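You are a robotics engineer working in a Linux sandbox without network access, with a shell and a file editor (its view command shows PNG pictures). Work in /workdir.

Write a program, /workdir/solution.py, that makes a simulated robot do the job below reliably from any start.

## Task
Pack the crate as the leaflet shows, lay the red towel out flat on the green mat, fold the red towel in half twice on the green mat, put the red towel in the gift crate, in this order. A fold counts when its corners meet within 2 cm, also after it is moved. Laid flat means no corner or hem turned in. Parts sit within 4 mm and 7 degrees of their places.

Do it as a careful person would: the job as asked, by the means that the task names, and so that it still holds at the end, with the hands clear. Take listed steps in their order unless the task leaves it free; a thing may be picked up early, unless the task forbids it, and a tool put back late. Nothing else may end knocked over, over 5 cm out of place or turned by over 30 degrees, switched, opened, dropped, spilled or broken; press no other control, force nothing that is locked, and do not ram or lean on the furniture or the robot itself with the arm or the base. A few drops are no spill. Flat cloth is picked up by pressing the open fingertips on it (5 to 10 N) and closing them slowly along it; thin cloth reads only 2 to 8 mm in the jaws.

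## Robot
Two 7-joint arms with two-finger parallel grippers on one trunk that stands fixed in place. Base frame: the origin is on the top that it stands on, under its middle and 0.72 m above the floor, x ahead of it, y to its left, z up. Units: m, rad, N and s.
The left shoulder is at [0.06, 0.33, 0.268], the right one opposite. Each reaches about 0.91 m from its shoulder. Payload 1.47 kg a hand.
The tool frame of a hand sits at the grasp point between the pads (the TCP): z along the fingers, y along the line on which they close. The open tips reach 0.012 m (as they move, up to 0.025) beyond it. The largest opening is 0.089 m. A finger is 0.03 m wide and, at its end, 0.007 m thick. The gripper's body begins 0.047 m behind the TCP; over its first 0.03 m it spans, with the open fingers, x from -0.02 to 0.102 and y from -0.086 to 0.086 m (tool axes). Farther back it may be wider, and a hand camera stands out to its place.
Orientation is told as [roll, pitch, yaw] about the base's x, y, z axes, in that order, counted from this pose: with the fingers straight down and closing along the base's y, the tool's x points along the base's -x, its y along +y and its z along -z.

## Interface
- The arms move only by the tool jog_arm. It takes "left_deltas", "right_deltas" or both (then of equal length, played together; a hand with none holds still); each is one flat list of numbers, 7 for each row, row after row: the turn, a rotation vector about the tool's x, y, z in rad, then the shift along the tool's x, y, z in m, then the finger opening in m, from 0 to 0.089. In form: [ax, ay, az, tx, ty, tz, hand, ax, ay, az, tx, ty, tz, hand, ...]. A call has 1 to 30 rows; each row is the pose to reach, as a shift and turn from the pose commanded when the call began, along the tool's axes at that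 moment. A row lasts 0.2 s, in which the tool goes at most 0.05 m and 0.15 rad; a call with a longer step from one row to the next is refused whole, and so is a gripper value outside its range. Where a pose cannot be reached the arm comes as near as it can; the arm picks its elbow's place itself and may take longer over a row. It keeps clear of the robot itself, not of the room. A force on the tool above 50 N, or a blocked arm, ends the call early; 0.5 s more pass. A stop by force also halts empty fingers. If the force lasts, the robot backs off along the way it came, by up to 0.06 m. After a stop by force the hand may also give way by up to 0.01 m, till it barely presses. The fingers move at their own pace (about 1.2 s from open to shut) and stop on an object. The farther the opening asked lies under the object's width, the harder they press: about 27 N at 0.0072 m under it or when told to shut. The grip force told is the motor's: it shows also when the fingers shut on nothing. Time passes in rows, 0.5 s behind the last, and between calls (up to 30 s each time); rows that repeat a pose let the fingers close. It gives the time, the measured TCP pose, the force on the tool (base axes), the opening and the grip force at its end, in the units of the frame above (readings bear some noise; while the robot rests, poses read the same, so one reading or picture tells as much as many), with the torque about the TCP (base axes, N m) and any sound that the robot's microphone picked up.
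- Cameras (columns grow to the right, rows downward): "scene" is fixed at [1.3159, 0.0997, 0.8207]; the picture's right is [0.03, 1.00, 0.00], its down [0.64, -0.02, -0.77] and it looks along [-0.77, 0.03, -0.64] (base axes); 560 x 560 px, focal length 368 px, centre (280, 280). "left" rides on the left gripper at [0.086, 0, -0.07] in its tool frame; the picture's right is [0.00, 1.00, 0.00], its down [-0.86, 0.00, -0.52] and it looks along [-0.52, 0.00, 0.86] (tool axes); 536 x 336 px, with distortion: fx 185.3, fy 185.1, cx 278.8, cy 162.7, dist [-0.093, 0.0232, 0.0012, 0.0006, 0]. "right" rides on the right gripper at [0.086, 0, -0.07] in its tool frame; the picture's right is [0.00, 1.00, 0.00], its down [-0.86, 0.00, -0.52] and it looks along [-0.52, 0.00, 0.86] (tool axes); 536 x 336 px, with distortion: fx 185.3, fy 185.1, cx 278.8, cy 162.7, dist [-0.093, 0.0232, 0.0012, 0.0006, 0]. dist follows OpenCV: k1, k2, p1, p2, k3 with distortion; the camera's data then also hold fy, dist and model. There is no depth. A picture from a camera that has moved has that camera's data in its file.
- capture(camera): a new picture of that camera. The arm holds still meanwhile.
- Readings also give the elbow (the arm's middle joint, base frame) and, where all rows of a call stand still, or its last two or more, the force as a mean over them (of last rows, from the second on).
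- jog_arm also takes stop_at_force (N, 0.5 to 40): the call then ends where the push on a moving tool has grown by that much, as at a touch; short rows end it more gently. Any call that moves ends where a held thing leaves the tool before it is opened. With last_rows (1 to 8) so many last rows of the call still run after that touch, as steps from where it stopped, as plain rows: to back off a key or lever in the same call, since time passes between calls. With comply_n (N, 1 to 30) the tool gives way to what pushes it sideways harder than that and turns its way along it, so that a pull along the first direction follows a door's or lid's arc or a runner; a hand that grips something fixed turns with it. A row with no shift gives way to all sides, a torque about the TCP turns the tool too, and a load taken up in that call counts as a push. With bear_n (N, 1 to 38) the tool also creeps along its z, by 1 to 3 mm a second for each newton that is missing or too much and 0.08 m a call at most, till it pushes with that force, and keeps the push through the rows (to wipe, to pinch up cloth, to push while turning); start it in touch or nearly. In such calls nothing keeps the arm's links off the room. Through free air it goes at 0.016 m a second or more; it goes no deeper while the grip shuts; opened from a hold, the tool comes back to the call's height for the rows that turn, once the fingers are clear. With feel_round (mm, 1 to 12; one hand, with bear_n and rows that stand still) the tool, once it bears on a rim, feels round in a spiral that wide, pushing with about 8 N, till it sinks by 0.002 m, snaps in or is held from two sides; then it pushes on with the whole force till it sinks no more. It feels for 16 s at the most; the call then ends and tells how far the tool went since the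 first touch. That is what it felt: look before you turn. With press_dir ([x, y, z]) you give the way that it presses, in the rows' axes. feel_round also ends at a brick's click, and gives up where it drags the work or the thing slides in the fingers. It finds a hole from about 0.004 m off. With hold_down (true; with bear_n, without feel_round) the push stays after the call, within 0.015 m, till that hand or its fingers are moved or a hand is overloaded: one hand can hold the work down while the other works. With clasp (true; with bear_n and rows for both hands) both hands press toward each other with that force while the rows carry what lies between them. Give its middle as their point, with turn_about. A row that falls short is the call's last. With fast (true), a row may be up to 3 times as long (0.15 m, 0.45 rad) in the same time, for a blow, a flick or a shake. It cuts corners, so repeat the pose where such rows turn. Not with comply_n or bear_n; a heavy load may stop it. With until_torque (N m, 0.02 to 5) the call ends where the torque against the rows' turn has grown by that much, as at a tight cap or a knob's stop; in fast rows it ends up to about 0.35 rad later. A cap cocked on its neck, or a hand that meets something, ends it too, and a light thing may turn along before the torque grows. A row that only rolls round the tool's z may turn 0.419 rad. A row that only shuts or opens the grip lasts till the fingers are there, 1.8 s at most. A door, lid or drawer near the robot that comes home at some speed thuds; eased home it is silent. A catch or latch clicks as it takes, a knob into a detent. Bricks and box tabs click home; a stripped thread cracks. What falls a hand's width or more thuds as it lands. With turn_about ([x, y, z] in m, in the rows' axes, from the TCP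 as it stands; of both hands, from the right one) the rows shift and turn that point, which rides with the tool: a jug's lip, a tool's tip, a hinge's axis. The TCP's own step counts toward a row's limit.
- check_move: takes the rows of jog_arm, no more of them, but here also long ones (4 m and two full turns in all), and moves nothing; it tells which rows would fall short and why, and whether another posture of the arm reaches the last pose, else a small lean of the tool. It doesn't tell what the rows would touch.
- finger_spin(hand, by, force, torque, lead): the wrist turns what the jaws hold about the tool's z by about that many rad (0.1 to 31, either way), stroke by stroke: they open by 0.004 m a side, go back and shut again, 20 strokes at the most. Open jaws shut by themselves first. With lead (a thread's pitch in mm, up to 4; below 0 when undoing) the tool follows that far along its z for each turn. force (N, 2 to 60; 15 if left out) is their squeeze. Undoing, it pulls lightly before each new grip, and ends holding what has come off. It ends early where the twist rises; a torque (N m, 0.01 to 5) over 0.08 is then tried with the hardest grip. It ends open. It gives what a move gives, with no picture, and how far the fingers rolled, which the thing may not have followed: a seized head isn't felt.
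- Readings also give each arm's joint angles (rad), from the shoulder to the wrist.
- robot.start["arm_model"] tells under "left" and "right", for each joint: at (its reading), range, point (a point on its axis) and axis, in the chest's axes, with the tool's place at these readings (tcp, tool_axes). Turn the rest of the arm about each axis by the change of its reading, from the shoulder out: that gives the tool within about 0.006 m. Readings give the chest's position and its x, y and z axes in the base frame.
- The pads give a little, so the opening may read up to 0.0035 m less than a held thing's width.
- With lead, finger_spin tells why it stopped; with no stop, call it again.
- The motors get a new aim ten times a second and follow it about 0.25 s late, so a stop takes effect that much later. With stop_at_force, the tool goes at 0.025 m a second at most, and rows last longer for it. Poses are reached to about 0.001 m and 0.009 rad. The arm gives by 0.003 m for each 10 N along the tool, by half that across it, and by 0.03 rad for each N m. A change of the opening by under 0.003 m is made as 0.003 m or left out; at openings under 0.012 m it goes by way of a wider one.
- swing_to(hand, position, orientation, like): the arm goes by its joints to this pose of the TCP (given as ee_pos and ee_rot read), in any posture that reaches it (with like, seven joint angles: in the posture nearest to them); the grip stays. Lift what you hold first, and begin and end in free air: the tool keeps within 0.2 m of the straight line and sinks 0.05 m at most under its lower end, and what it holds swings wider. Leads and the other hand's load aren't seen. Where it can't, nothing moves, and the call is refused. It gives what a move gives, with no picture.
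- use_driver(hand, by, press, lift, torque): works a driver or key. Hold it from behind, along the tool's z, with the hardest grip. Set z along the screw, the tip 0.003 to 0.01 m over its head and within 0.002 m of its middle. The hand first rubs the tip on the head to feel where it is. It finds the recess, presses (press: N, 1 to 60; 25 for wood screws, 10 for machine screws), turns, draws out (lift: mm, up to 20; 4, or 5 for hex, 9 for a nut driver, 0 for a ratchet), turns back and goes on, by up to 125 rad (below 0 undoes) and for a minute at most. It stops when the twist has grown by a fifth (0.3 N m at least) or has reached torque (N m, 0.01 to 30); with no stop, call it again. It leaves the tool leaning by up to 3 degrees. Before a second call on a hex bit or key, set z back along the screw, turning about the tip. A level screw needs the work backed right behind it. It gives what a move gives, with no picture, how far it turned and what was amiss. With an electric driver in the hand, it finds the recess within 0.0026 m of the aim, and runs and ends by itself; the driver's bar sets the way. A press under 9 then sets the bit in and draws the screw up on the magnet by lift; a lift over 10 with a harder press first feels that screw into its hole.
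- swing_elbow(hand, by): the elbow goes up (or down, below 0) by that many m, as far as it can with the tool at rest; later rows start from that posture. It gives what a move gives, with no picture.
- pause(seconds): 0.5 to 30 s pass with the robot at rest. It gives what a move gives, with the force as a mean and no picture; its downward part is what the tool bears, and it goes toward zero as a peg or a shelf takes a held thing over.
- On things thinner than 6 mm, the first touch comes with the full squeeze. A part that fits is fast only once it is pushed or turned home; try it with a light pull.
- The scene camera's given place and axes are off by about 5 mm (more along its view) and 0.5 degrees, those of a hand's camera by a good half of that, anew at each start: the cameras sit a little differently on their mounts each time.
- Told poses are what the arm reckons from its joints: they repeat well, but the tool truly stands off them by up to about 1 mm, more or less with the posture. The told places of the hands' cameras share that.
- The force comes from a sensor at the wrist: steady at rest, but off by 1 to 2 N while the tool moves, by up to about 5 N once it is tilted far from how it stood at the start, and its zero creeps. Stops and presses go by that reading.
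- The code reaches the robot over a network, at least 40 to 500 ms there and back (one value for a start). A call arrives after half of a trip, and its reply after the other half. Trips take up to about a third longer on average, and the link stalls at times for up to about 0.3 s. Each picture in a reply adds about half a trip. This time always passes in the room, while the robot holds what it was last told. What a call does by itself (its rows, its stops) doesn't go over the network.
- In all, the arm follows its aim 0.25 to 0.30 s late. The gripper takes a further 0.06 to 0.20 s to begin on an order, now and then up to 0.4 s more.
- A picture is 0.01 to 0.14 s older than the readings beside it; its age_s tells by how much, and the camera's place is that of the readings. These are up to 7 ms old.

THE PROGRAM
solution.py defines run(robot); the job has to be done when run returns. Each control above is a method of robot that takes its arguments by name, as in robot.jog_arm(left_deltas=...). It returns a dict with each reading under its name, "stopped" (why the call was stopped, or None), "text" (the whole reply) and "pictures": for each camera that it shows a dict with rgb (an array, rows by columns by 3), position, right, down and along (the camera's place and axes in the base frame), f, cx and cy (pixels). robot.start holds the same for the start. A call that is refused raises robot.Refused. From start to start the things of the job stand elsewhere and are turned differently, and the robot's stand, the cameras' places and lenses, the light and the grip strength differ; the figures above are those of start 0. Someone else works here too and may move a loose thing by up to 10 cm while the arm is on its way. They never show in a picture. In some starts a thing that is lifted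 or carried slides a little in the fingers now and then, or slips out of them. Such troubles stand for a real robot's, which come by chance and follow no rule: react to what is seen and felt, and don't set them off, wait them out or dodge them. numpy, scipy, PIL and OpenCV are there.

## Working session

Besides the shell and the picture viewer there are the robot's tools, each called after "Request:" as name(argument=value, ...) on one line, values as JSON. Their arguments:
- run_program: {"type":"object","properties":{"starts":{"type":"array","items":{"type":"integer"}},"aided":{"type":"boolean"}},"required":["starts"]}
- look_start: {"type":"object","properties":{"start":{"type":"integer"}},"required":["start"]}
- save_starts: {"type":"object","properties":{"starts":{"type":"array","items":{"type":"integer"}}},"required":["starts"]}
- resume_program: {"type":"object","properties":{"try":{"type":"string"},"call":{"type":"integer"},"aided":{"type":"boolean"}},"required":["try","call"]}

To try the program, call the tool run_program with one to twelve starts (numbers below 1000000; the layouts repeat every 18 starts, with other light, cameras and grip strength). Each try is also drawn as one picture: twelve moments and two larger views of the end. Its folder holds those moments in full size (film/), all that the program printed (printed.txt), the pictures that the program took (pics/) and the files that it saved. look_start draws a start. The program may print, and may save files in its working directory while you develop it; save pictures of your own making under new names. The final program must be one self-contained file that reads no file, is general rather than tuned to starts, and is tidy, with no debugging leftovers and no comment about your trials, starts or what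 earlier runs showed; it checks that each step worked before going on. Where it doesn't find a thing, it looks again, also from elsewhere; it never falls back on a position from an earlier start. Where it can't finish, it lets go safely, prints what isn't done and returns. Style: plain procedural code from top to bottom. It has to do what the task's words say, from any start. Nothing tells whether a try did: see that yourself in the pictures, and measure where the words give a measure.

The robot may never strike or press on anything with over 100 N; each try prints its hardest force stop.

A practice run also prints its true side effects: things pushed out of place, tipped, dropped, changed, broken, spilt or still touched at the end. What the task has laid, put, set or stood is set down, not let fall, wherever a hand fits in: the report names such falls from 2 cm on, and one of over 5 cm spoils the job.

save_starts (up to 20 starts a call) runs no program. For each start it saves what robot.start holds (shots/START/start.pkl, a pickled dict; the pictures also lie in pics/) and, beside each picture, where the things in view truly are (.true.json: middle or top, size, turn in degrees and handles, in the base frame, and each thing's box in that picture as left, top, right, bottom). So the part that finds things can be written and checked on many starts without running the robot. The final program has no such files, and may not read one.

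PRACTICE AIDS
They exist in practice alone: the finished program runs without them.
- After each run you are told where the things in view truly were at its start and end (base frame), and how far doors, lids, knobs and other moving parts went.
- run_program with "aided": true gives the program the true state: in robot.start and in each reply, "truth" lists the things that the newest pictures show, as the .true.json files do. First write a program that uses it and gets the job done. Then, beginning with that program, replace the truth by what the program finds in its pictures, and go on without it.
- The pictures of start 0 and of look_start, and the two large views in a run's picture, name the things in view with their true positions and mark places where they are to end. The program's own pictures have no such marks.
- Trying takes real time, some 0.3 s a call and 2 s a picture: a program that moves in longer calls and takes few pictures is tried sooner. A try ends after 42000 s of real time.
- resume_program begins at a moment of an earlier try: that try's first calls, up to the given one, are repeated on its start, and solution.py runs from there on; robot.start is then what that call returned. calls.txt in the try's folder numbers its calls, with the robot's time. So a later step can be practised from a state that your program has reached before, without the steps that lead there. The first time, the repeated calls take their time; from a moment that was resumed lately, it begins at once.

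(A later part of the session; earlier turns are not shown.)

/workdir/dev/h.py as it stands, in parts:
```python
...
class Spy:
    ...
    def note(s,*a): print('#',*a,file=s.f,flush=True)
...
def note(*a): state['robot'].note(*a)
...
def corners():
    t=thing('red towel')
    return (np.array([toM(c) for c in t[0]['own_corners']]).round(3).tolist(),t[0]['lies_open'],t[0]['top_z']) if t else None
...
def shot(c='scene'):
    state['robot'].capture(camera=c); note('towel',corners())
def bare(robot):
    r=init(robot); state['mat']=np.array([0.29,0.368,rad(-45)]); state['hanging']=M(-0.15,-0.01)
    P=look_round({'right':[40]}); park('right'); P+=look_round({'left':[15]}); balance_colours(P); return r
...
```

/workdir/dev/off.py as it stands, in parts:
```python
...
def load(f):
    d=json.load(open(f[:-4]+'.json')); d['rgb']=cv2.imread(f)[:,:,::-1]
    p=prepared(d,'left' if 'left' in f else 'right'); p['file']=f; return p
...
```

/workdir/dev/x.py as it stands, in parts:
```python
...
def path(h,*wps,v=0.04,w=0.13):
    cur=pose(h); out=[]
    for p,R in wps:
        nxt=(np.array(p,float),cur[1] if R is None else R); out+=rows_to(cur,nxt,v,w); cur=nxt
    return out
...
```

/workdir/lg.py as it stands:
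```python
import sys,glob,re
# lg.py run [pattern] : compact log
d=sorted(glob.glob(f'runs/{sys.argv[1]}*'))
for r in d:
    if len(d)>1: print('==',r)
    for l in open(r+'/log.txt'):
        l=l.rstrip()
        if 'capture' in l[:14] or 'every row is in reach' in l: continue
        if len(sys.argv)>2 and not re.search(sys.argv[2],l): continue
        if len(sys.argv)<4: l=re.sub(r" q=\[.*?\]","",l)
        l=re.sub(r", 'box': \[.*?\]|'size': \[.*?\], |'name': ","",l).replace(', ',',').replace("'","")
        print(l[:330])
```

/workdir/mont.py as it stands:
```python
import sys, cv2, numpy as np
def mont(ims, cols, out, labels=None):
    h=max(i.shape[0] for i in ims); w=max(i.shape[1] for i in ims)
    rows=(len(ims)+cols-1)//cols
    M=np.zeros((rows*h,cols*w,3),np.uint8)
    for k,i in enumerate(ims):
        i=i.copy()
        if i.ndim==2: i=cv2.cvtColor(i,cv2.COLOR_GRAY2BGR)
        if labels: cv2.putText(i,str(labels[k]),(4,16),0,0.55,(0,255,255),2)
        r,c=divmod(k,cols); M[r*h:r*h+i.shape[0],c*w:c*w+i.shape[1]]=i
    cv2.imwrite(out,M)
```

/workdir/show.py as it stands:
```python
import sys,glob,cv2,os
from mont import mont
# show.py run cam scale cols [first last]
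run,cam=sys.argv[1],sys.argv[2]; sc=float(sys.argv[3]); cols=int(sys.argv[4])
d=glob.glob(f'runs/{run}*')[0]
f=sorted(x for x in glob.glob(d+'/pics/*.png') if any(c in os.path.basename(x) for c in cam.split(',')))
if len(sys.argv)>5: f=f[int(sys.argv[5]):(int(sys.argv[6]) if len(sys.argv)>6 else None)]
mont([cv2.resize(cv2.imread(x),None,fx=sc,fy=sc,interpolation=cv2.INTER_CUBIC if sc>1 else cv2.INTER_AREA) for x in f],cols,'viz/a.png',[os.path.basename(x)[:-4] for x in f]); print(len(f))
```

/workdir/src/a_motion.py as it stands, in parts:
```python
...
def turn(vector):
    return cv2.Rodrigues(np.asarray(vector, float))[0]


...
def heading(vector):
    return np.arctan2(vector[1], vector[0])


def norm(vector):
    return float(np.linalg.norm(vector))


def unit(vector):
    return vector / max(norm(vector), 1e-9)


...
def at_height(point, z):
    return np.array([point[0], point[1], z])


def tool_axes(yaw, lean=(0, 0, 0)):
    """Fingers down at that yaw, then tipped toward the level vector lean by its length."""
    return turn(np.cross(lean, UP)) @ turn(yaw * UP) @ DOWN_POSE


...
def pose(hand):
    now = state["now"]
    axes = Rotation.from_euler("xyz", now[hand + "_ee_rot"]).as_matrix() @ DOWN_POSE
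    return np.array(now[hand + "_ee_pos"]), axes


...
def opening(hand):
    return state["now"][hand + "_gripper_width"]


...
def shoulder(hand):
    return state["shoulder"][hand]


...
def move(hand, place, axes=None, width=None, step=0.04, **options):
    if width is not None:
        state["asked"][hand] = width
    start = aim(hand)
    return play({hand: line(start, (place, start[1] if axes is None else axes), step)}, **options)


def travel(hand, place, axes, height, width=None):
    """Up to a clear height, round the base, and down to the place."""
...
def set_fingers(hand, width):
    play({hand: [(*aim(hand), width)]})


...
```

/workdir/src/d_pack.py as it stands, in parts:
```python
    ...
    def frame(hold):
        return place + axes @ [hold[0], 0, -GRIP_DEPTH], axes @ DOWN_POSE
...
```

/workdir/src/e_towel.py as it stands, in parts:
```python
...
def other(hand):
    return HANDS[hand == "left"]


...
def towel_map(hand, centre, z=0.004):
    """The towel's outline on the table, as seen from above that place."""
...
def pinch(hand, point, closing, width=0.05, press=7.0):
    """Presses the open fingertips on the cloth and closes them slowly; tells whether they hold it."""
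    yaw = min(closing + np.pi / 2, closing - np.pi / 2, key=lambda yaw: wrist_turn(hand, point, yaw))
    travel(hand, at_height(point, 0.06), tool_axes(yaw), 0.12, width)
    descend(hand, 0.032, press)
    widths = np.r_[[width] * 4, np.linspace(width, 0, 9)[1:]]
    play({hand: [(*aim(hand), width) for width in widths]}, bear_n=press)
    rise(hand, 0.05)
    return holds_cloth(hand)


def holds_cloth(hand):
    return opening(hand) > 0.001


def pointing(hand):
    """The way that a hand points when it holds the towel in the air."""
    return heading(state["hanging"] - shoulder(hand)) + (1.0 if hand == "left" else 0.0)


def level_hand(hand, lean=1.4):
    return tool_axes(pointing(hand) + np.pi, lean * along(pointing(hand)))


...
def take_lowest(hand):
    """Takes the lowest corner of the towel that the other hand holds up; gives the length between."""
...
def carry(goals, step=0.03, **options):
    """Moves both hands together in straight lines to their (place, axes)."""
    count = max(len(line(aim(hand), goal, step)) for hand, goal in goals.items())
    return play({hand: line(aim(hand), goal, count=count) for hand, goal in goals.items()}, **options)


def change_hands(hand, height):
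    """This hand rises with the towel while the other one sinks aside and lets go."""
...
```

Request:
run_program(starts=[0,2,4], aided=true)

```text
start 0: the program ran to its end; ended at 59 s after 23 calls; force stops 0; side effects: none; picture: runs/027_start0/film.png
truly, at the start (base frame, m): long divider middle [0.544, 0.057, 0.031], turned -135.0 degrees; short divider middle [0.47, 0.067, 0.031], turned -135.0 degrees; short divider middle [0.428, 0.11, 0.031], turned -135.0 degrees; greeting board middle [0.527, 0.166, 0.049], turned 135.0 degrees; tea tin middle [0.68, 0.007, 0.035], turned -120.0 degrees; candle tin middle [0.754, 0.131, 0.031], turned 161.0 degrees; cocoa tin middle [0.668, 0.228, 0.033], turned 122.0 degrees; red towel middle [0.336, 0.376, 0.029], its own corners [[0.353, 0.35, 0.004], [0.265, 0.429, 0.004], [0.355, 0.317, 0.061], [0.426, 0.28, 0.004]], 21% lying open; green mat top [0.29, 0.368, 0.003], turned 135.0 degrees; gift crate top [0.064, 0.686, 0.005], turned 135.0 degrees; gift crate leaflet middle [0.383, -0.143, 0.133], turned 133.0 degrees
truly, at the end (base frame, m): long divider middle [0.544, 0.057, 0.031], turned -135.0 degrees; short divider middle [0.47, 0.067, 0.031], turned -135.0 degrees; short divider middle [0.428, 0.11, 0.031], turned -135.0 degrees; greeting board middle [0.527, 0.166, 0.049], turned 135.0 degrees; tea tin middle [0.68, 0.007, 0.035], turned -120.0 degrees; candle tin middle [0.754, 0.131, 0.031], turned 161.0 degrees; cocoa tin middle [0.668, 0.228, 0.033], turned 122.0 degrees; red towel middle [0.333, 0.387, 0.022], its own corners [[0.352, 0.355, 0.009], [0.252, 0.438, 0.004], [0.379, 0.35, 0.031], [0.426, 0.28, 0.004]], 26% lying open; gift crate top [0.064,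 0.686, 0.005], turned 135.0 degrees; gift crate leaflet middle [0.383, -0.143, 0.133], turned 133.0 degrees

start 2: the program ran to its end; ended at 63 s after 33 calls; force stops 0; side effects: gc towel is still touched; picture: runs/027_start2/film.png
truly, at the start (base frame, m): long divider middle [0.544, 0.056, 0.031], turned -135.0 degrees; short divider middle [0.47, 0.067, 0.031], turned -135.0 degrees; short divider middle [0.428, 0.11, 0.031], turned -135.0 degrees; greeting board middle [0.527, 0.166, 0.049], turned 135.0 degrees; tea tin middle [0.655, 0.223, 0.035], turned 138.0 degrees; candle tin middle [0.712, 0.157, 0.031], turned -137.0 degrees; cocoa tin middle [0.63, -0.013, 0.033], turned -48.0 degrees; red towel middle [0.321, 0.337, 0.024], its own corners [[0.337, 0.36, 0.01], [0.214, 0.341, 0.004], [0.396, 0.326, 0.04], [0.473, 0.302, 0.004]], 24% lying open; green mat top [0.29, 0.368, 0.003], turned 135.0 degrees; gift crate top [0.064, 0.686, 0.005], turned 135.0 degrees; gift crate leaflet middle [0.38, -0.133, 0.133], turned 132.0 degrees
truly, at the end (base frame, m): long divider middle [0.544, 0.056, 0.031], turned -135.0 degrees; short divider middle [0.47, 0.067, 0.031], turned -135.0 degrees; short divider middle [0.428, 0.11, 0.031], turned -135.0 degrees; greeting board middle [0.527, 0.166, 0.049], turned 135.0 degrees; tea tin middle [0.655, 0.223, 0.035], turned 138.0 degrees; candle tin middle [0.712, 0.157, 0.031], turned -137.0 degrees; cocoa tin middle [0.63, -0.013, 0.033], turned -48.0 degrees; red towel middle [0.409, 0.26, 0.433], its own corners [[0.503, 0.33, 0.276], [0.442, 0.284, 0.584], [0.321, 0.28, 0.487], [0.389, 0.234, 0.212]], 13% lying open; green mat top [0.29, 0.368, 0.003], turned 135.0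 degrees; gift crate top [0.064, 0.686, 0.005], turned 135.0 degrees

start 4: the program ran to its end; ended at 37 s after 14 calls; force stops 0; side effects: none; picture: runs/027_start4/film.png
truly, at the start (base frame, m): long divider middle [0.544, 0.056, 0.031], turned -135.0 degrees; short divider middle [0.47, 0.067, 0.031], turned -135.0 degrees; short divider middle [0.428, 0.11, 0.031], turned -135.0 degrees; greeting board middle [0.527, 0.166, 0.049], turned 135.0 degrees; tea tin middle [0.633, 0.214, 0.035], turned 68.0 degrees; candle tin middle [0.66, 0.045, 0.031], turned -8.0 degrees; cocoa tin middle [0.594, 0.297, 0.033], turned 142.0 degrees; red towel middle [0.341, 0.31, 0.024], its own corners [[0.371, 0.285, 0.006], [0.25, 0.334, 0.004], [0.396, 0.256, 0.041], [0.481, 0.24, 0.004]], 23% lying open; green mat top [0.29, 0.368, 0.003], turned 135.0 degrees; gift crate top [0.064, 0.686, 0.005], turned 135.0 degrees; gift crate leaflet middle [0.378, -0.112, 0.133], turned 135.0 degrees
truly, at the end (base frame, m): long divider middle [0.544, 0.056, 0.031], turned -135.0 degrees; short divider middle [0.47, 0.067, 0.031], turned -135.0 degrees; short divider middle [0.428, 0.11, 0.031], turned -135.0 degrees; greeting board middle [0.527, 0.166, 0.049], turned 135.0 degrees; tea tin middle [0.633, 0.214, 0.035], turned 68.0 degrees; candle tin middle [0.66, 0.045, 0.031], turned -8.0 degrees; cocoa tin middle [0.594, 0.297, 0.033], turned 142.0 degrees; red towel middle [0.417, 0.279, 0.016], its own corners [[0.256, 0.259, 0.005], [0.551, 0.286, 0.002], [0.36, 0.239, 0.004], [0.409, 0.234, 0.045]], 31% lying open; green mat top [0.29, 0.368, 0.003], turned 135.0 degrees; gift crate top [0.064, 0.686, 0.005], turned 135.0 degrees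; gift crate leaflet middle [0.378, -0.112, 0.133], turned 135.0 degrees
```

```bash
cd /workdir && python lg.py 027 '#|bear|reach.*short|leant|left the|slip|\[the' | cut -c1-250 && python show.py 027_start2 left,right,scene 0.55 4 1
```

```text
== runs/027_start0
# tip [0.0891 0.0667 0.004 ] [-0.0378  0.0395  0.004 ] ([[-0.057,0.032,0.001],[0.061,0.025,0.001],[-0.082,0.01,0.058],[-0.158,0.034,0.001]],0.21,0.073)
12 jog_a t=36.7 (43) l n=12 p=[0.2806,0.469,0.0303] r=[-0.002,0.002,-2.564] F=[0.6,-1.5,6.0] T=[-0.07,-0.01,0.02] w=0.0064 g=3.9 {bear_n: 7.0}
13 jog_a t=38.1 (6) l n=1 p=[0.2802,0.4689,0.0474] r=[-0.002,0.0,-2.564] F=[0.0,0.0,0.0] T=[0.0,-0.01,0.0] w=0.0 g=16.9  [stopped in row 1 (left hand): the held thing left the tool; the commanded pose is now the measured one]
# False
# towel ([[-0.053,0.035,0.006],[0.076,0.023,0.001],[-0.076,0.05,0.028],[-0.158,0.034,0.001]],0.26,0.062)
# tip [-0.005  -0.0479  0.189 ]
# tip [-0.0722 -0.0506  0.189 ]
# FAILED Trouble(the towel does not hang from the hand) [(run,13),(take_lowest,946),(lowest_corner,938),(farthest_seen,911)]
== runs/027_start2
# tip [-0.181   0.0794  0.004 ] [-0.0526  0.0073  0.004 ] ([[-0.039,0.028,0.007],[0.035,-0.073,0.001],[-0.105,0.045,0.037],[-0.176,0.083,0.001]],0.24,0.069)
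11 jog_a t=30.6 (34) l n=12 p=[0.4633,0.3003,0.0301] r=[0.0,0.0,-1.841] F=[-2.8,0.4,6.1] T=[-0.01,0.13,0.0] w=0.0047 g=2.7 {bear_n: 7.0}
# True
# towel ([[-0.137,0.03,0.599],[-0.201,0.062,0.435],[-0.133,0.044,0.524],[-0.149,0.009,0.851]],0.15,0.862)
# tip [-0.2184  0.0071  0.4729]
# tip [-0.2125  0.0217  0.4609]
# tip [-0.193  -0.0098  0.4689]
# tip [-0.2067  0.0043  0.4669]
# match 0.08109081024318804 0.14244772603598363
# lowest [-0.2059  0.0439  0.45  ] 0.3931627468352006 ([[-0.137,0.03,0.599],[-0.199,0.057,0.435],[-0.133,0.042,0.524],[-0.149,0.009,0.851]],0.15,0.862)
# LENGTH right 0.3931627468352006 0.0019 [-0.2063  0.0439  0.4624] [-0.1488 -0.0127  0.8352]
# towel ([[-0.135,0.032,0.599],[-0.19,0.091,0.439],[-0.128,0.046,0.525],[-0.149,0.009,0.851]],0.14,0.862)
29 jog_a t=59.0 (16) l n=11 p=[0.2434,0.1119,0.6852] r=[0.033,1.455,-2.334] F=[-2.6,2.0,-0.3] T=[-0.07,-0.1,-0.47] w=0.0025 g=21.7  [right hand out of reach,approached as far as the arm can: row 9 (row 9: the arm would meet the other arm; short by 0.
29 jog_a t=59.0 (16) r n=11 p=[0.4039,0.2541,0.615] r=[-0.019,1.403,-2.102] F=[0.3,0.2,0.1] T=[0.0,0.05,0.05] w=0.0019 g=21.9  [right hand out of reach,approached as far as the arm can: row 9 (row 9: the arm would meet the other arm; short by 0.003 m
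30 jog_a t=59.8 (4) l n=5 p=[0.2431,0.1118,0.685] r=[0.046,1.452,-2.323] F=[-2.4,1.9,-0.3] T=[-0.06,-0.11,-0.45] w=0.0025 g=22.0  [left hand out of reach,approached as far as the arm can: row 1 (row 1: the arm would meet the other arm; short by 0.021
30 jog_a t=59.8 (4) r n=5 p=[0.4039,0.2541,0.6147] r=[-0.017,1.403,-2.1] F=[0.0,0.1,0.5] T=[-0.07,0.08,0.0] w=0.0019 g=21.7  [left hand out of reach,approached as far as the arm can: row 1 (row 1: the arm would meet the other arm; short by 0.021 m an
31 jog_a t=61.9 (8) l n=1 p=[0.2399,0.1148,0.6882] r=[0.131,1.447,-2.241] F=[-10.7,9.6,5.0] T=[-0.33,-0.17,-0.72] w=0.0865 g=0.2  [the right wrist leant on something,up to 20 N,stops so far: 1]
# towel ([[-0.135,0.09,0.266],[-0.161,0.046,0.581],[-0.077,-0.002,0.491],[-0.144,0.003,0.207]],0.1,0.635)
33 jog_a t=63.2 (5) l n=9 p=[0.2342,0.1186,0.6621] r=[0.677,1.372,-1.744] F=[-13.1,7.3,-0.3] T=[-0.07,0.08,-1.19] w=0.0883 g=0.1  [the right wrist leant on something,up to 47 N,hardest press of base,trunk or arm so far: 43 N,stops so far: 2,stopped i
# FAILED Trouble(the left arm could not go where it was sent) [(run,13),(take_lowest,946),(lowest_corner,936),(travel,187)]
== runs/027_start4
# tip [-0.2164  0.0582  0.004 ] [-0.0871  0.0084  0.004 ] ([[-0.116,-0.001,0.003],[0.004,-0.052,0.001],[-0.154,-0.004,0.038],[-0.226,0.045,0.001]],0.23,0.06)
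12 jog_a t=29.9 (19) l n=12 p=[0.4742,0.2613,0.0299] r=[-0.002,0.005,-1.993] F=[-1.0,0.6,4.6] T=[0.0,0.06,-0.01] w=0.0003 g=28.6 {bear_n: 7.0}
# False
14 jog_a t=36.9 (18) l n=26 p=[0.3872,0.2574,0.8384] r=[-3.131,1.443,0.792] F=[-0.2,-0.3,-0.1] T=[0.01,-0.05,0.06] w=0.0 g=22.9  [stopped in row 26 (left hand): the held thing left the tool; the commanded pose is now the measured one]
# FAILED Trouble(the left arm could not go where it was sent) [(run,10),(travel,187)]
12
```

View /workdir/viz/a.png

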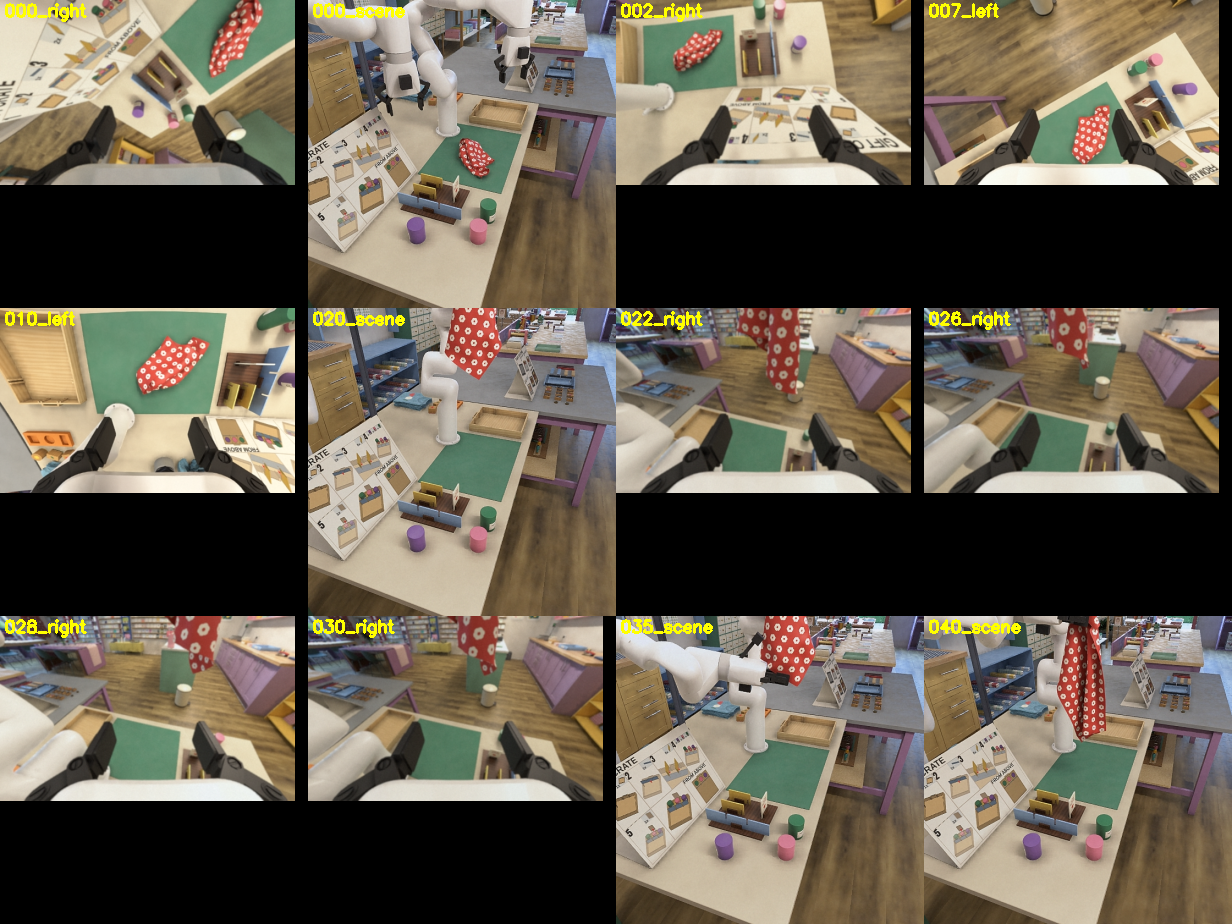

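```bash
cd /workdir && python lg.py 027_start2 '^1[0-9] ' | cut -c1-200 | head -6; python - <<'E'
s=open('src/e_towel.py').read()
s=s.replace('+ (1.0 if hand == "left" else 0.0)','- (1.0 if hand == "left" else 0.0)')
s=s.replace('''    widths = np.r_[[width] * 4, np.linspace(width, 0, 9)[1:]]''','''    widths = np.r_[[width] * 4, np.linspace(width, 0, 9)[1:], [0.0] * 3]''')
s+='''

def along_hem(hand, lean=(0, 0)):
    """Fingers down with the camera toward the other hand, tipped by lean in the mat's frame."""
    mat = state["mat"][2]
    return tool_axes(mat + np.pi * (hand == "left"), turn(mat * UP) @ [*lean, 0])


def tighten():
    """Draws the hands apart till the towel is taut between them; gives their distance."""
    way = unit(aim("left")[0] - aim("right")[0])
    room = 0.48 - norm(aim("left")[0] - aim("right")[0])
    move("left", aim("left")[0] + room * way, step=0.005, stop_at_force=2.5)
    move("left", aim("left")[0] - 0.012 * way)
    return norm(aim("left")[0] - aim("right")[0])
'''
open('src/e_towel.py','w').write(s)
E
cat > solution.py <<'E'
import sys; sys.path.insert(0,'/workdir')
from dev.h import *
@guarded
def run(robot):
    r=bare(robot)
    pts=towel_map('left',M(0,0.02)); c=pts.mean(0); pts=pts[np.linalg.norm((pts-shoulder('left'))[:,:2],axis=1)>0.24]; tip=pts[np.argmax((pts-c)@(-U))]
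    note('tip',toM(tip),toM(c),corners())
    d=unit(c-tip); note(pinch('left',tip+0.03*d,heading(d),0.06)); shot('left')
    H={'left':0.84,'right':0.72}
    travel('left',at_height(state['hanging'],H['left']),level_hand('left',1.7),0.5); shot()
    h='right'
    for k in range(4):
        L=take_lowest(h); note('LENGTH',h,L,opening(h),toM(pose(h)[0]),toM(pose(other(h))[0])); shot(h)
        if not holds_cloth(h): continue
        if L>0.41 and k: break
        change_hands(h,H[h]); shot(); h=other(h)
    carry({'right':(M(-0.21,0.1,0.33),along_hem('right',(0,1.0))),'left':(M(-0.21+L-0.06,0.14,0.33),along_hem('left'))})
    D=tighten(); note('TAUT',D); shot()
    w=unit(aim('left')[0]-aim('right')[0])
    carry({'right':(M(-0.21,0.1,0.24),along_hem('right',(0,1.0))),'left':(M(-0.21,0.1,0.24)+D*w,along_hem('left'))})
    w=unit(0.96*U+0.28*V)
    carry({'right':(M(-0.22,-0.11,0.07),along_hem('right',(0,0.3))),'left':(M(-0.22,-0.11,0.07)+D*w,along_hem('left'))},step=0.02)
    shot(); set_fingers('left',OPEN); shot()
    towel_map('left',M(0.0,0.06)); note('end',corners())
E
```

```text
10 jog_a t=21.0 (5) l n=6 p=[0.4631,0.3002,0.0325] r=[0.003,0.002,-1.845] F=[0.2,-0.1,0.0] T=[0.01,0.02,0.01] w=0.0499 g=0.0 {stop_at_force: 7.0}
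11 jog_a t=30.6 (34) l n=12 p=[0.4633,0.3003,0.0301] r=[0.0,0.0,-1.841] F=[-2.8,0.4,6.1] T=[-0.01,0.13,0.0] w=0.0047 g=2.7 {bear_n: 7.0}
12 jog_a t=32.1 (5) l n=1 p=[0.4631,0.3,0.0475] r=[-0.002,0.0,-1.841] F=[0.2,0.1,-0.2] T=[-0.02,0.05,0.01] w=0.0025 g=20.9
13 jog_a t=38.1 (19) l n=26 p=[0.3871,0.2534,0.8376] r=[-3.119,1.438,0.799] F=[-2.3,1.7,-0.2] T=[-0.03,-0.01,-0.45] w=0.0025 g=21.7
14 swing t=39.9 (7) l n=0 p=[0.3867,0.2539,0.8379] r=[-3.124,1.438,0.794] F=[-2.2,1.7,0.0] T=[-0.04,0.0,-0.43] w=0.0025 g=21.6 {by: 0.3} [left hand out of reach,approached as far as the arm can: row 1
16 jog_a t=44.4 (13) r n=18 p=[0.3035,0.1063,0.5579] r=[0.014,1.398,-2.072] F=[0.4,0.2,0.1] T=[-0.01,0.05,0.03] w=0.0887 g=0.2
```

Request:
run_program(starts=[0,2,4], aided=true)

```text
start 0: the program ran to its end; ended at 185 s after 98 calls; force stops 0; side effects: none; picture: runs/028_start0/film.png
truly, at the start (base frame, m): long divider middle [0.544, 0.057, 0.031], turned -135.0 degrees; short divider middle [0.47, 0.067, 0.031], turned -135.0 degrees; short divider middle [0.428, 0.11, 0.031], turned -135.0 degrees; greeting board middle [0.527, 0.166, 0.049], turned 135.0 degrees; tea tin middle [0.68, 0.007, 0.035], turned -120.0 degrees; candle tin middle [0.754, 0.131, 0.031], turned 161.0 degrees; cocoa tin middle [0.668, 0.228, 0.033], turned 122.0 degrees; red towel middle [0.336, 0.376, 0.029], its own corners [[0.353, 0.35, 0.004], [0.265, 0.429, 0.004], [0.355, 0.317, 0.061], [0.426, 0.28, 0.004]], 21% lying open; green mat top [0.29, 0.368, 0.003], turned 135.0 degrees; gift crate top [0.064, 0.686, 0.005], turned 135.0 degrees; gift crate leaflet middle [0.383, -0.143, 0.133], turned 133.0 degrees
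truly, at the end (base frame, m): long divider middle [0.544, 0.057, 0.031], turned -135.0 degrees; short divider middle [0.47, 0.067, 0.031], turned -135.0 degrees; short divider middle [0.428, 0.11, 0.031], turned -135.0 degrees; greeting board middle [0.527, 0.166, 0.049], turned 135.0 degrees; tea tin middle [0.68, 0.007, 0.035], turned -120.0 degrees; candle tin middle [0.754, 0.131, 0.031], turned 161.0 degrees; cocoa tin middle [0.668, 0.228, 0.033], turned 122.0 degrees; red towel middle [0.261, 0.595, 0.014], its own corners [[0.227, 0.639, 0.008], [0.331, 0.464, 0.004], [0.312, 0.652, -0.086], [0.158, 0.471, 0.009]], 31% lying open; green mat top [0.29, 0.368, 0.003], turned 135.0 degrees; gift crate top [0.064, 0.686, 0.005], turned 135.0 degrees; gift crate leaflet middle [0.383, -0.143, 0.133], turned 133.0 degrees; blue t-shirt middle [0.059, -0.149, 0.035], its own corners (two of the hem, then the upper outer ends) [[0.03, -0.185, 0.003], [0.064, -0.161, 0.001], [0.142, -0.167, 0.001], [-0.028, -0.091, 0.001]], the middle of its top edge [0.086, -0.101, 0.007], 21% lying open

start 2: the program ran to its end; ended at 134 s after 87 calls; force stops 0; side effects: gc towel is still touched; picture: runs/028_start2/film.png
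truly, at the start (base frame, m): long divider middle [0.544, 0.056, 0.031], turned -135.0 degrees; short divider middle [0.47, 0.067, 0.031], turned -135.0 degrees; short divider middle [0.428, 0.11, 0.031], turned -135.0 degrees; greeting board middle [0.527, 0.166, 0.049], turned 135.0 degrees; tea tin middle [0.655, 0.223, 0.035], turned 138.0 degrees; candle tin middle [0.712, 0.157, 0.031], turned -137.0 degrees; cocoa tin middle [0.63, -0.013, 0.033], turned -48.0 degrees; red towel middle [0.321, 0.337, 0.024], its own corners [[0.337, 0.36, 0.01], [0.214, 0.341, 0.004], [0.396, 0.326, 0.04], [0.473, 0.302, 0.004]], 24% lying open; green mat top [0.29, 0.368, 0.003], turned 135.0 degrees; gift crate top [0.064, 0.686, 0.005], turned 135.0 degrees; gift crate leaflet middle [0.38, -0.133, 0.133], turned 132.0 degrees
truly, at the end (base frame, m): long divider middle [0.544, 0.056, 0.031], turned -135.0 degrees; short divider middle [0.47, 0.067, 0.031], turned -135.0 degrees; short divider middle [0.428, 0.11, 0.031], turned -135.0 degrees; greeting board middle [0.527, 0.166, 0.049], turned 135.0 degrees; tea tin middle [0.655, 0.223, 0.035], turned 138.0 degrees; candle tin middle [0.712, 0.157, 0.031], turned -137.0 degrees; cocoa tin middle [0.63, -0.013, 0.033], turned -48.0 degrees; red towel middle [0.272, 0.345, 0.02], its own corners [[0.309, 0.519, 0.004], [0.378, 0.139, 0.043], [0.383, 0.332, 0.004], [0.15, 0.529, 0.004]], 47% lying open; green mat top [0.29, 0.368, 0.003], turned 135.0 degrees; gift crate top [0.064, 0.686, 0.005], turned 135.0 degrees; gift crate leaflet middle [0.38, -0.133, 0.133], turned 132.0 degrees; blue t-shirt middle [0.058, -0.149, 0.035], its own corners (two of the hem, then the upper outer ends) [[0.03, -0.185, 0.003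], [0.064, -0.161, 0.001], [0.142, -0.167, 0.001], [-0.028, -0.091, 0.001]], the middle of its top edge [0.086, -0.101, 0.007], 21% lying open

start 4: the program ran to its end; ended at 180 s after 100 calls; force stops 0; side effects: none; picture: runs/028_start4/film.png
truly, at the start (base frame, m): long divider middle [0.544, 0.056, 0.031], turned -135.0 degrees; short divider middle [0.47, 0.067, 0.031], turned -135.0 degrees; short divider middle [0.428, 0.11, 0.031], turned -135.0 degrees; greeting board middle [0.527, 0.166, 0.049], turned 135.0 degrees; tea tin middle [0.633, 0.214, 0.035], turned 68.0 degrees; candle tin middle [0.66, 0.045, 0.031], turned -8.0 degrees; cocoa tin middle [0.594, 0.297, 0.033], turned 142.0 degrees; red towel middle [0.341, 0.31, 0.024], its own corners [[0.371, 0.285, 0.006], [0.25, 0.334, 0.004], [0.396, 0.256, 0.041], [0.481, 0.24, 0.004]], 23% lying open; green mat top [0.29, 0.368, 0.003], turned 135.0 degrees; gift crate top [0.064, 0.686, 0.005], turned 135.0 degrees; gift crate leaflet middle [0.378, -0.112, 0.133], turned 135.0 degrees
truly, at the end (base frame, m): long divider middle [0.544, 0.056, 0.031], turned -135.0 degrees; short divider middle [0.47, 0.067, 0.031], turned -135.0 degrees; short divider middle [0.428, 0.11, 0.031], turned -135.0 degrees; greeting board middle [0.527, 0.166, 0.049], turned 135.0 degrees; tea tin middle [0.633, 0.214, 0.035], turned 68.0 degrees; candle tin middle [0.66, 0.045, 0.031], turned -8.0 degrees; cocoa tin middle [0.594, 0.297, 0.033], turned 142.0 degrees; red towel middle [0.242, 0.576, 0.02], its own corners [[0.264, 0.679, 0.001], [0.315, 0.439, 0.004], [0.239, 0.655, 0.002], [0.137, 0.501, 0.004]], 27% lying open; green mat top [0.29, 0.368, 0.003],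 turned 135.0 degrees; gift crate top [0.064, 0.686, 0.005], turned 135.0 degrees; gift crate leaflet middle [0.378, -0.112, 0.133], turned 135.0 degrees; blue t-shirt middle [0.058, -0.149, 0.035], its own corners (two of the hem, then the upper outer ends) [[0.03, -0.185, 0.003], [0.064, -0.161, 0.001], [0.142, -0.167, 0.001], [-0.028, -0.091, 0.001]], the middle of its top edge [0.086, -0.101, 0.007], 21% lying open
```

```bash
cd /workdir && python lg.py 028 '# [^tm]|# towel|bear|reach.*short|leant|left the|slip|\[the|force' | cut -c1-230
```

```text
== runs/028_start0
11 jog_a t=27.1 (7) l n=6 p=[0.4028,0.3019,0.0321] r=[-0.004,-0.005,-2.414] F=[-0.3,0.0,0.9] T=[0.0,0.0,0.01] w=0.06 g=0.0 {stop_at_force: 7.0}
12 jog_a t=29.6 (10) l n=15 p=[0.4022,0.3039,0.0297] r=[-0.021,0.0,-2.405] F=[-1.3,0.7,2.7] T=[0.07,0.02,0.02] w=0.0449 g=1.2 {bear_n: 7.0} [stopped in row 6 (left hand): the held thing left the tool; the commanded pose is now the
# True
# towel ([[-0.057,0.032,0.001],[0.061,0.025,0.001],[-0.104,0.012,0.027],[-0.159,0.033,0.001]],0.21,0.076)
# towel ([[-0.194,-0.066,0.601],[-0.186,0.054,0.565],[-0.147,-0.033,0.745],[-0.216,-0.032,0.858]],0.11,0.876)
# lowest [-0.1788 -0.0494  0.5928] 0.24865944416209088 ([[-0.193,-0.067,0.601],[-0.187,0.054,0.565],[-0.147,-0.033,0.745],[-0.216,-0.032,0.858]],0.11,0.876)
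# LENGTH right 0.24865944416209088 0.008 [-0.1794 -0.0493  0.6046] [-0.1476 -0.0089  0.8363]
# towel ([[-0.19,-0.07,0.6],[-0.185,0.068,0.568],[-0.141,-0.026,0.743],[-0.216,-0.032,0.858]],0.11,0.876)
# towel ([[-0.161,-0.032,0.727],[-0.165,0.045,0.616],[-0.057,0.059,0.501],[-0.016,0.016,0.554]],0.16,0.754)
# lowest [-0.0862  0.0533  0.5075] 0.228451981807994 ([[-0.158,-0.032,0.727],[-0.165,0.033,0.613],[-0.143,0.001,0.475],[-0.106,-0.034,0.521]],0.09,0.755)
# LENGTH left 0.228451981807994 0.0023 [-0.0864  0.0533  0.5193] [-0.1507 -0.01    0.7173]
# towel ([[-0.158,-0.031,0.728],[-0.166,0.033,0.613],[-0.151,0.001,0.476],[-0.1,-0.021,0.518]],0.08,0.754)
# towel ([[-0.151,-0.19,0.76],[-0.166,-0.156,0.615],[-0.182,-0.001,0.623],[-0.157,-0.025,0.808]],0.12,0.885)
# lowest [-0.1983 -0.0752  0.5536] 0.29462915865881295 ([[-0.112,-0.016,0.647],[-0.203,-0.069,0.551],[-0.187,0.002,0.624],[-0.159,-0.026,0.808]],0.11,0.882)
# LENGTH right 0.29462915865881295 0.0021 [-0.1984 -0.075   0.5657] [-0.15   -0.0095  0.8367]
# towel ([[-0.112,-0.016,0.647],[-0.202,-0.08,0.563],[-0.187,-0.001,0.623],[-0.159,-0.026,0.808]],0.1,0.882)
# towel ([[-0.095,-0.014,0.408],[-0.153,-0.014,0.713],[-0.185,-0.008,0.551],[0.017,0.027,0.546]],0.17,0.75)
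# lowest [-0.1028  0.0361  0.3557] 0.3675273504271485 ([[-0.083,-0.028,0.409],[-0.153,-0.014,0.713],[-0.17,-0.013,0.552],[-0.097,0.042,0.358]],0.14,0.754)
# LENGTH left 0.3675273504271485 0.0016 [-0.1029  0.0357  0.3676] [-0.1506 -0.01    0.7172]
# towel ([[-0.085,-0.027,0.409],[-0.153,-0.014,0.713],[-0.169,-0.015,0.553],[-0.076,0.048,0.363]],0.15,0.754)
# towel ([[-0.157,-0.038,0.669],[-0.254,-0.24,0.646],[-0.197,-0.088,0.537],[-0.126,0.001,0.824]],0.21,0.868)
87 jog_a t=164.2 (18) l n=30 p=[0.2317,0.6512,0.3332] r=[0.0,-0.002,2.358] F=[0.2,-0.1,-0.1] T=[0.01,0.05,-0.03] w=0.0016 g=26.6 {stop_at_force: 2.5}
88 jog_a t=166.2 (6) l n=5 p=[0.2163,0.6704,0.3327] r=[0.002,0.0,2.358] F=[0.3,-0.1,-0.1] T=[0.02,0.07,-0.03] w=0.0016 g=26.8 {stop_at_force: 2.5}
# TAUT 0.467869761347723
# towel ([[0.237,0.148,0.097],[0.039,0.094,0.001],[0.219,0.184,-0.002],[0.259,0.161,0.358]],0.21,0.365)
# towel ([[0.236,0.147,0.005],[0.039,0.097,0.001],[0.185,0.217,-0.089],[0.235,0.021,0.099]],0.3,0.107)
# towel ([[0.236,0.147,0.005],[0.039,0.097,0.001],[0.185,0.216,-0.089],[0.166,-0.021,0.006]],0.31,0.052)
# end ([[0.236,0.147,0.005],[0.039,0.097,0.001],[0.185,0.216,-0.089],[0.166,-0.021,0.006]],0.31,0.052)
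== runs/028_start2
10 jog_a t=20.9 (4) l n=6 p=[0.4457,0.3001,0.0324] r=[0.003,-0.003,-1.874] F=[0.0,0.0,0.3] T=[0.0,0.02,0.01] w=0.0601 g=0.1 {stop_at_force: 7.0}
11 jog_a t=31.0 (49) l n=15 p=[0.4458,0.301,0.0315] r=[0.0,0.0,-1.867] F=[-4.2,2.7,8.4] T=[0.07,0.18,0.01] w=0.0071 g=3.4 {bear_n: 7.0}
# True
# towel ([[-0.044,0.028,0.001],[0.033,-0.063,0.001],[-0.127,0.056,0.024],[-0.151,0.078,0.02]],0.23,0.066)
# towel ([[-0.243,-0.069,0.62],[-0.152,-0.008,0.514],[-0.22,-0.042,0.673],[-0.168,-0.021,0.853]],0.09,0.886)
# lowest [-0.1483 -0.0301  0.532 ] 0.3029718627727664 ([[-0.24,-0.068,0.62],[-0.14,-0.011,0.515],[-0.247,-0.027,0.675],[-0.168,-0.021,0.853]],0.1,0.886)
# LENGTH right 0.3029718627727664 0.0019 [-0.1483 -0.0303  0.5442] [-0.1488 -0.0108  0.835 ]
# towel ([[-0.231,-0.069,0.619],[-0.142,-0.008,0.517],[-0.241,-0.029,0.673],[-0.168,-0.021,0.853]],0.1,0.886)
# towel ([[-0.218,0.04,0.474],[-0.142,0.019,0.697],[-0.184,-0.02,0.562],[-0.097,0.053,0.398]],0.12,0.752)
# lowest [-0.1017  0.0576  0.3862] 0.3411791130769878 ([[-0.205,0.069,0.471],[-0.144,0.019,0.698],[-0.169,-0.013,0.556],[-0.085,0.054,0.401]],0.12,0.753)
# LENGTH left 0.3411791130769878 0.0012 [-0.1013  0.0571  0.398 ] [-0.1479 -0.0113  0.7171]
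# towel ([[-0.207,0.073,0.473],[-0.145,0.019,0.698],[-0.171,-0.011,0.555],[-0.093,0.061,0.398]],0.13,0.753)
# towel ([[-0.199,0.013,0.64],[-0.168,-0.214,0.609],[-0.132,-0.094,0.534],[-0.141,-0.006,0.835]],0.27,0.863)
# lowest [-0.1344 -0.0555  0.4402] 0.40007594995450557 ([[-0.238,-0.002,0.644],[-0.12,-0.013,0.414],[-0.077,0.009,0.517],[-0.141,-0.006,0.835]],0.14,0.863)
# LENGTH right 0.40007594995450557 0.0 [-0.1339 -0.0555  0.4526] [-0.1486 -0.0093  0.8374]
# towel ([[-0.229,-0.003,0.642],[-0.122,0.036,0.419],[-0.029,-0.013,0.522],[-0.141,-0.006,0.835]],0.14,0.863)
# lowest [-0.0967 -0.0242  0.4154] 0.425440947723653 ([[-0.231,-0.006,0.642],[-0.115,-0.017,0.413],[-0.062,0.004,0.517],[-0.141,-0.006,0.835]],0.14,0.863)
# LENGTH right 0.425440947723653 0.0015 [-0.0965 -0.0244  0.4275] [-0.1486 -0.0093  0.8374]
# towel ([[-0.232,0.003,0.644],[-0.088,0.005,0.419],[-0.079,0.011,0.517],[-0.141,-0.006,0.835]],0.14,0.863)
77 jog_a t=119.8 (18) l n=23 p=[0.2089,0.665,0.3325] r=[0.003,0.007,2.353] F=[0.5,-0.1,-0.5] T=[-0.04,0.05,-0.02] w=0.0012 g=21.6 {stop_at_force: 2.5}
# TAUT 0.4680412130987464
# towel ([[0.118,0.132,0.101],[-0.213,0.127,0.314],[-0.067,0.098,0.149],[0.257,0.151,0.337]],0.22,0.353)
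# towel ([[0.095,0.122,0.001],[-0.223,-0.1,0.04],[-0.091,0.041,0.001],[0.231,0.021,0.078]],0.41,0.094)
# towel ([[0.093,0.12,0.001],[-0.224,-0.1,0.04],[-0.091,0.04,0.001],[0.213,0.015,0.001]],0.47,0.081)
# end ([[0.093,0.12,0.001],[-0.224,-0.1,0.04],[-0.091,0.04,0.001],[0.213,0.015,0.001]],0.47,0.081)
== runs/028_start4
11 jog_a t=24.5 (4) l n=6 p=[0.4565,0.2644,0.0328] r=[0.003,0.002,-2.03] F=[-0.1,0.0,0.3] T=[0.02,-0.02,0.0] w=0.0601 g=0.0 {stop_at_force: 7.0}
12 jog_a t=34.7 (33) l n=15 p=[0.4565,0.265,0.031] r=[0.003,0.0,-2.037] F=[-2.6,0.6,6.0] T=[-0.01,0.17,-0.03] w=0.0073 g=4.3 {bear_n: 7.0}
# True
# towel ([[-0.117,0.002,0.001],[0.007,-0.042,0.001],[-0.175,0.007,0.029],[-0.214,0.037,0.001]],0.22,0.061)
# towel ([[-0.228,-0.001,0.604],[-0.208,0.007,0.477],[-0.151,-0.003,0.571],[-0.188,-0.047,0.825]],0.11,0.879)
# lowest [-0.2181  0.0059  0.4798] 0.3616694800975056 ([[-0.233,-0.012,0.605],[-0.216,0.004,0.478],[-0.158,-0.001,0.571],[-0.189,-0.046,0.826]],0.11,0.88)
# LENGTH right 0.3616694800975056 0.002 [-0.2181  0.0064  0.4927] [-0.1508 -0.0106  0.8353]
# towel ([[-0.23,0.011,0.605],[-0.209,0.039,0.483],[-0.15,-0.004,0.572],[-0.189,-0.046,0.826]],0.12,0.88)
# towel ([[-0.061,0.11,0.395],[-0.14,0.023,0.718],[-0.12,-0.067,0.526],[-0.004,0.013,0.319]],0.18,0.743)
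# lowest [-0.0626  0.0232  0.3201] 0.40778789440590313 ([[-0.147,0.071,0.377],[-0.14,0.023,0.718],[-0.121,-0.07,0.527],[-0.078,-0.004,0.304]],0.13,0.743)
# LENGTH left 0.40778789440590313 0.0026 [-0.0623  0.0233  0.3321] [-0.15   -0.0114  0.7169]
# towel ([[-0.141,0.075,0.378],[-0.14,0.023,0.718],[-0.124,-0.067,0.527],[-0.074,0.018,0.303]],0.12,0.743)
# towel ([[-0.161,0.025,0.731],[-0.194,-0.266,0.662],[-0.215,-0.089,0.53],[-0.167,-0.02,0.813]],0.24,0.876)
# lowest [-0.0834 -0.0537  0.4711] 0.37476434600692743 ([[-0.177,0.025,0.714],[-0.099,-0.051,0.466],[-0.218,-0.048,0.524],[-0.167,-0.02,0.813]],0.13,0.871)
# LENGTH right 0.37476434600692743 0.0017 [-0.084  -0.0533  0.4829] [-0.1492 -0.0099  0.8374]
# towel ([[-0.181,0.025,0.714],[-0.089,-0.072,0.469],[-0.213,-0.053,0.524],[-0.167,-0.02,0.813]],0.15,0.871)
# towel ([[-0.173,0.085,0.465],[-0.154,-0.024,0.698],[-0.13,0.035,0.526],[-0.159,0.006,0.364]],0.16,0.751)
# lowest [-0.1215  0.0496  0.3653] 0.3577707849573523 ([[-0.129,0.055,0.458],[-0.154,-0.024,0.698],[-0.132,0.037,0.526],[-0.115,0.044,0.363]],0.14,0.753)
# LENGTH left 0.3577707849573523 0.0017 [-0.1213  0.0494  0.3771] [-0.1505 -0.0098  0.7169]
# towel ([[-0.127,0.054,0.458],[-0.154,-0.024,0.698],[-0.132,0.036,0.526],[-0.122,0.049,0.362]],0.14,0.753)
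# towel ([[-0.185,0.04,0.65],[-0.172,-0.234,0.635],[-0.132,-0.103,0.557],[-0.155,-0.013,0.822]],0.32,0.866)
89 jog_a t=162.5 (25) l n=30 p=[0.2354,0.6481,0.3326] r=[0.002,-0.002,2.356] F=[0.3,0.3,0.0] T=[-0.05,0.04,-0.03] w=0.0017 g=28.1 {stop_at_force: 2.5}
90 jog_a t=164.5 (7) l n=6 p=[0.218,0.6718,0.3332] r=[0.002,-0.002,2.356] F=[0.1,0.1,-0.6] T=[-0.02,0.01,-0.05] w=0.0017 g=27.8 {stop_at_force: 2.5}
# TAUT 0.4679661636002163
# towel ([[0.257,0.208,0.087],[0.023,0.079,0.001],[0.236,0.174,0.003],[0.269,0.163,0.327]],0.19,0.352)
# towel ([[0.238,0.201,-0.002],[0.032,0.069,0.001],[0.239,0.167,-0.001],[0.244,0.022,0.066]],0.26,0.094)
# towel ([[0.238,0.202,-0.002],[0.033,0.068,0.001],[0.239,0.167,-0.001],[0.202,-0.014,0.001]],0.27,0.062)
# end ([[0.238,0.202,-0.002],[0.033,0.068,0.001],[0.239,0.167,-0.001],[0.202,-0.014,0.001]],0.27,0.062)
```

```bash
cd /workdir && python - <<'E'
import glob,cv2
from mont import mont
f=sorted(glob.glob('runs/028_start2/pics/*.png'))
sel=[x for x in f if 'scene' in x][1:]+f[-1:]
ims=[]
for x in sel:
    im=cv2.imread(x)
    if 'scene' in x: im=im[:340,130:430]
    ims.append(im)
mont(ims,4,'viz/a.png',[x[-13:-4] for x in sel])
E
```

```text
(no output)
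```

View /workdir/viz/a.png

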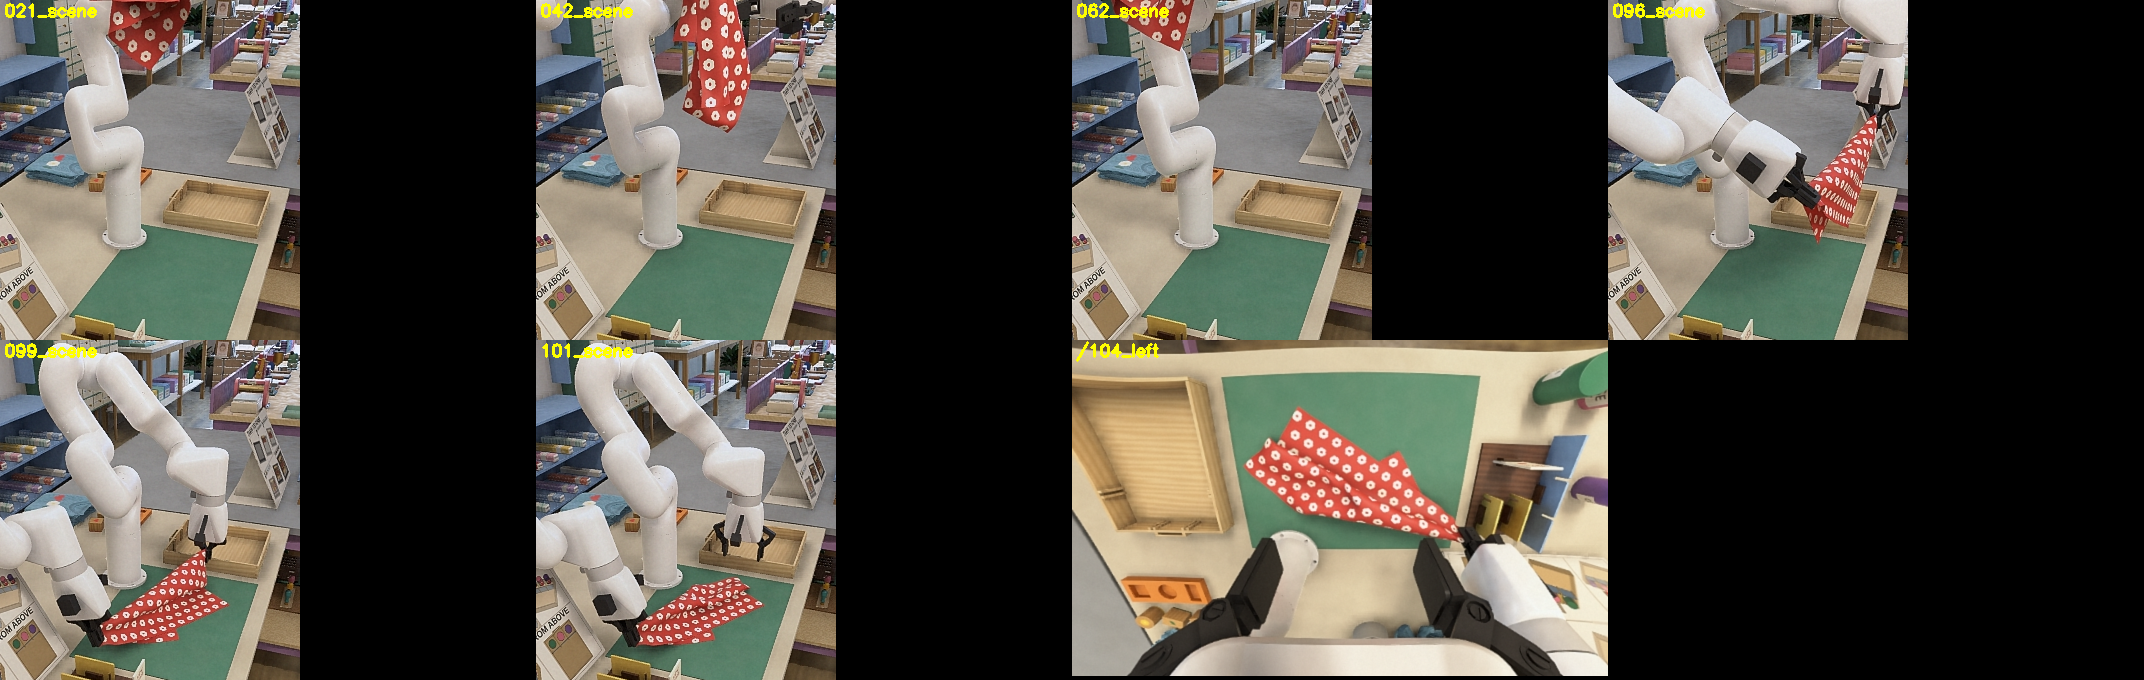

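```bash
cd /workdir && python - <<'E'
import glob,cv2,pickle
from mont import mont
m=pickle.load(open('shots/0/start.pkl','rb'))['arm_model']; print(m['left']['range'],m['right']['range'])
sel=[]
for s in (0,4):
    f=sorted(glob.glob(f'runs/028_start{s}/pics/*.png'))
    print([x[-14:-4].split('/')[-1] for x in f[5:]])
    sc=[x for x in f if 'scene' in x]
    sel+=sc[2:6]
mont([cv2.imread(x)[:260,130:430] for x in sel],4,'viz/a.png',[x[-13:-4] for x in sel])
E
```

```text
[[-3.05433, 3.05433], [-2.02458, 2.05949], [-3.05433, 3.05433], [-0.05236, 3.15905], [-3.05433, 3.05433], [-1.65806, 3.10669], [-3.05433, 3.05433]] [[-3.05433, 3.05433], [-2.02458, 2.05949], [-3.05433, 3.05433], [-0.05236, 3.15905], [-3.05433, 3.05433], [-1.65806, 3.10669], [-3.05433, 3.05433]]
['011_left', '018_left', '023_scene', '025_right', '028_right', '032_right', '034_right', '039_right', '044_scene', '047_left', '051_left', '053_left', '056_left', '061_left', '066_scene', '068_right', '070_right', '073_right', '075_right', '081_right', '086_scene', '088_left', '090_left', '093_left', '095_left', '100_left', '105_scene', '111_scene', '114_scene', '116_scene', '119_left']
['011_left', '018_left', '022_scene', '024_right', '028_right', '032_right', '034_right', '039_right', '044_scene', '047_left', '050_left', '052_left', '054_left', '060_left', '065_scene', '068_right', '071_right', '074_right', '077_right', '082_right', '087_scene', '090_left', '092_left', '095_left', '097_left', '102_left', '107_scene', '113_scene', '116_scene', '118_scene', '121_left']
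```

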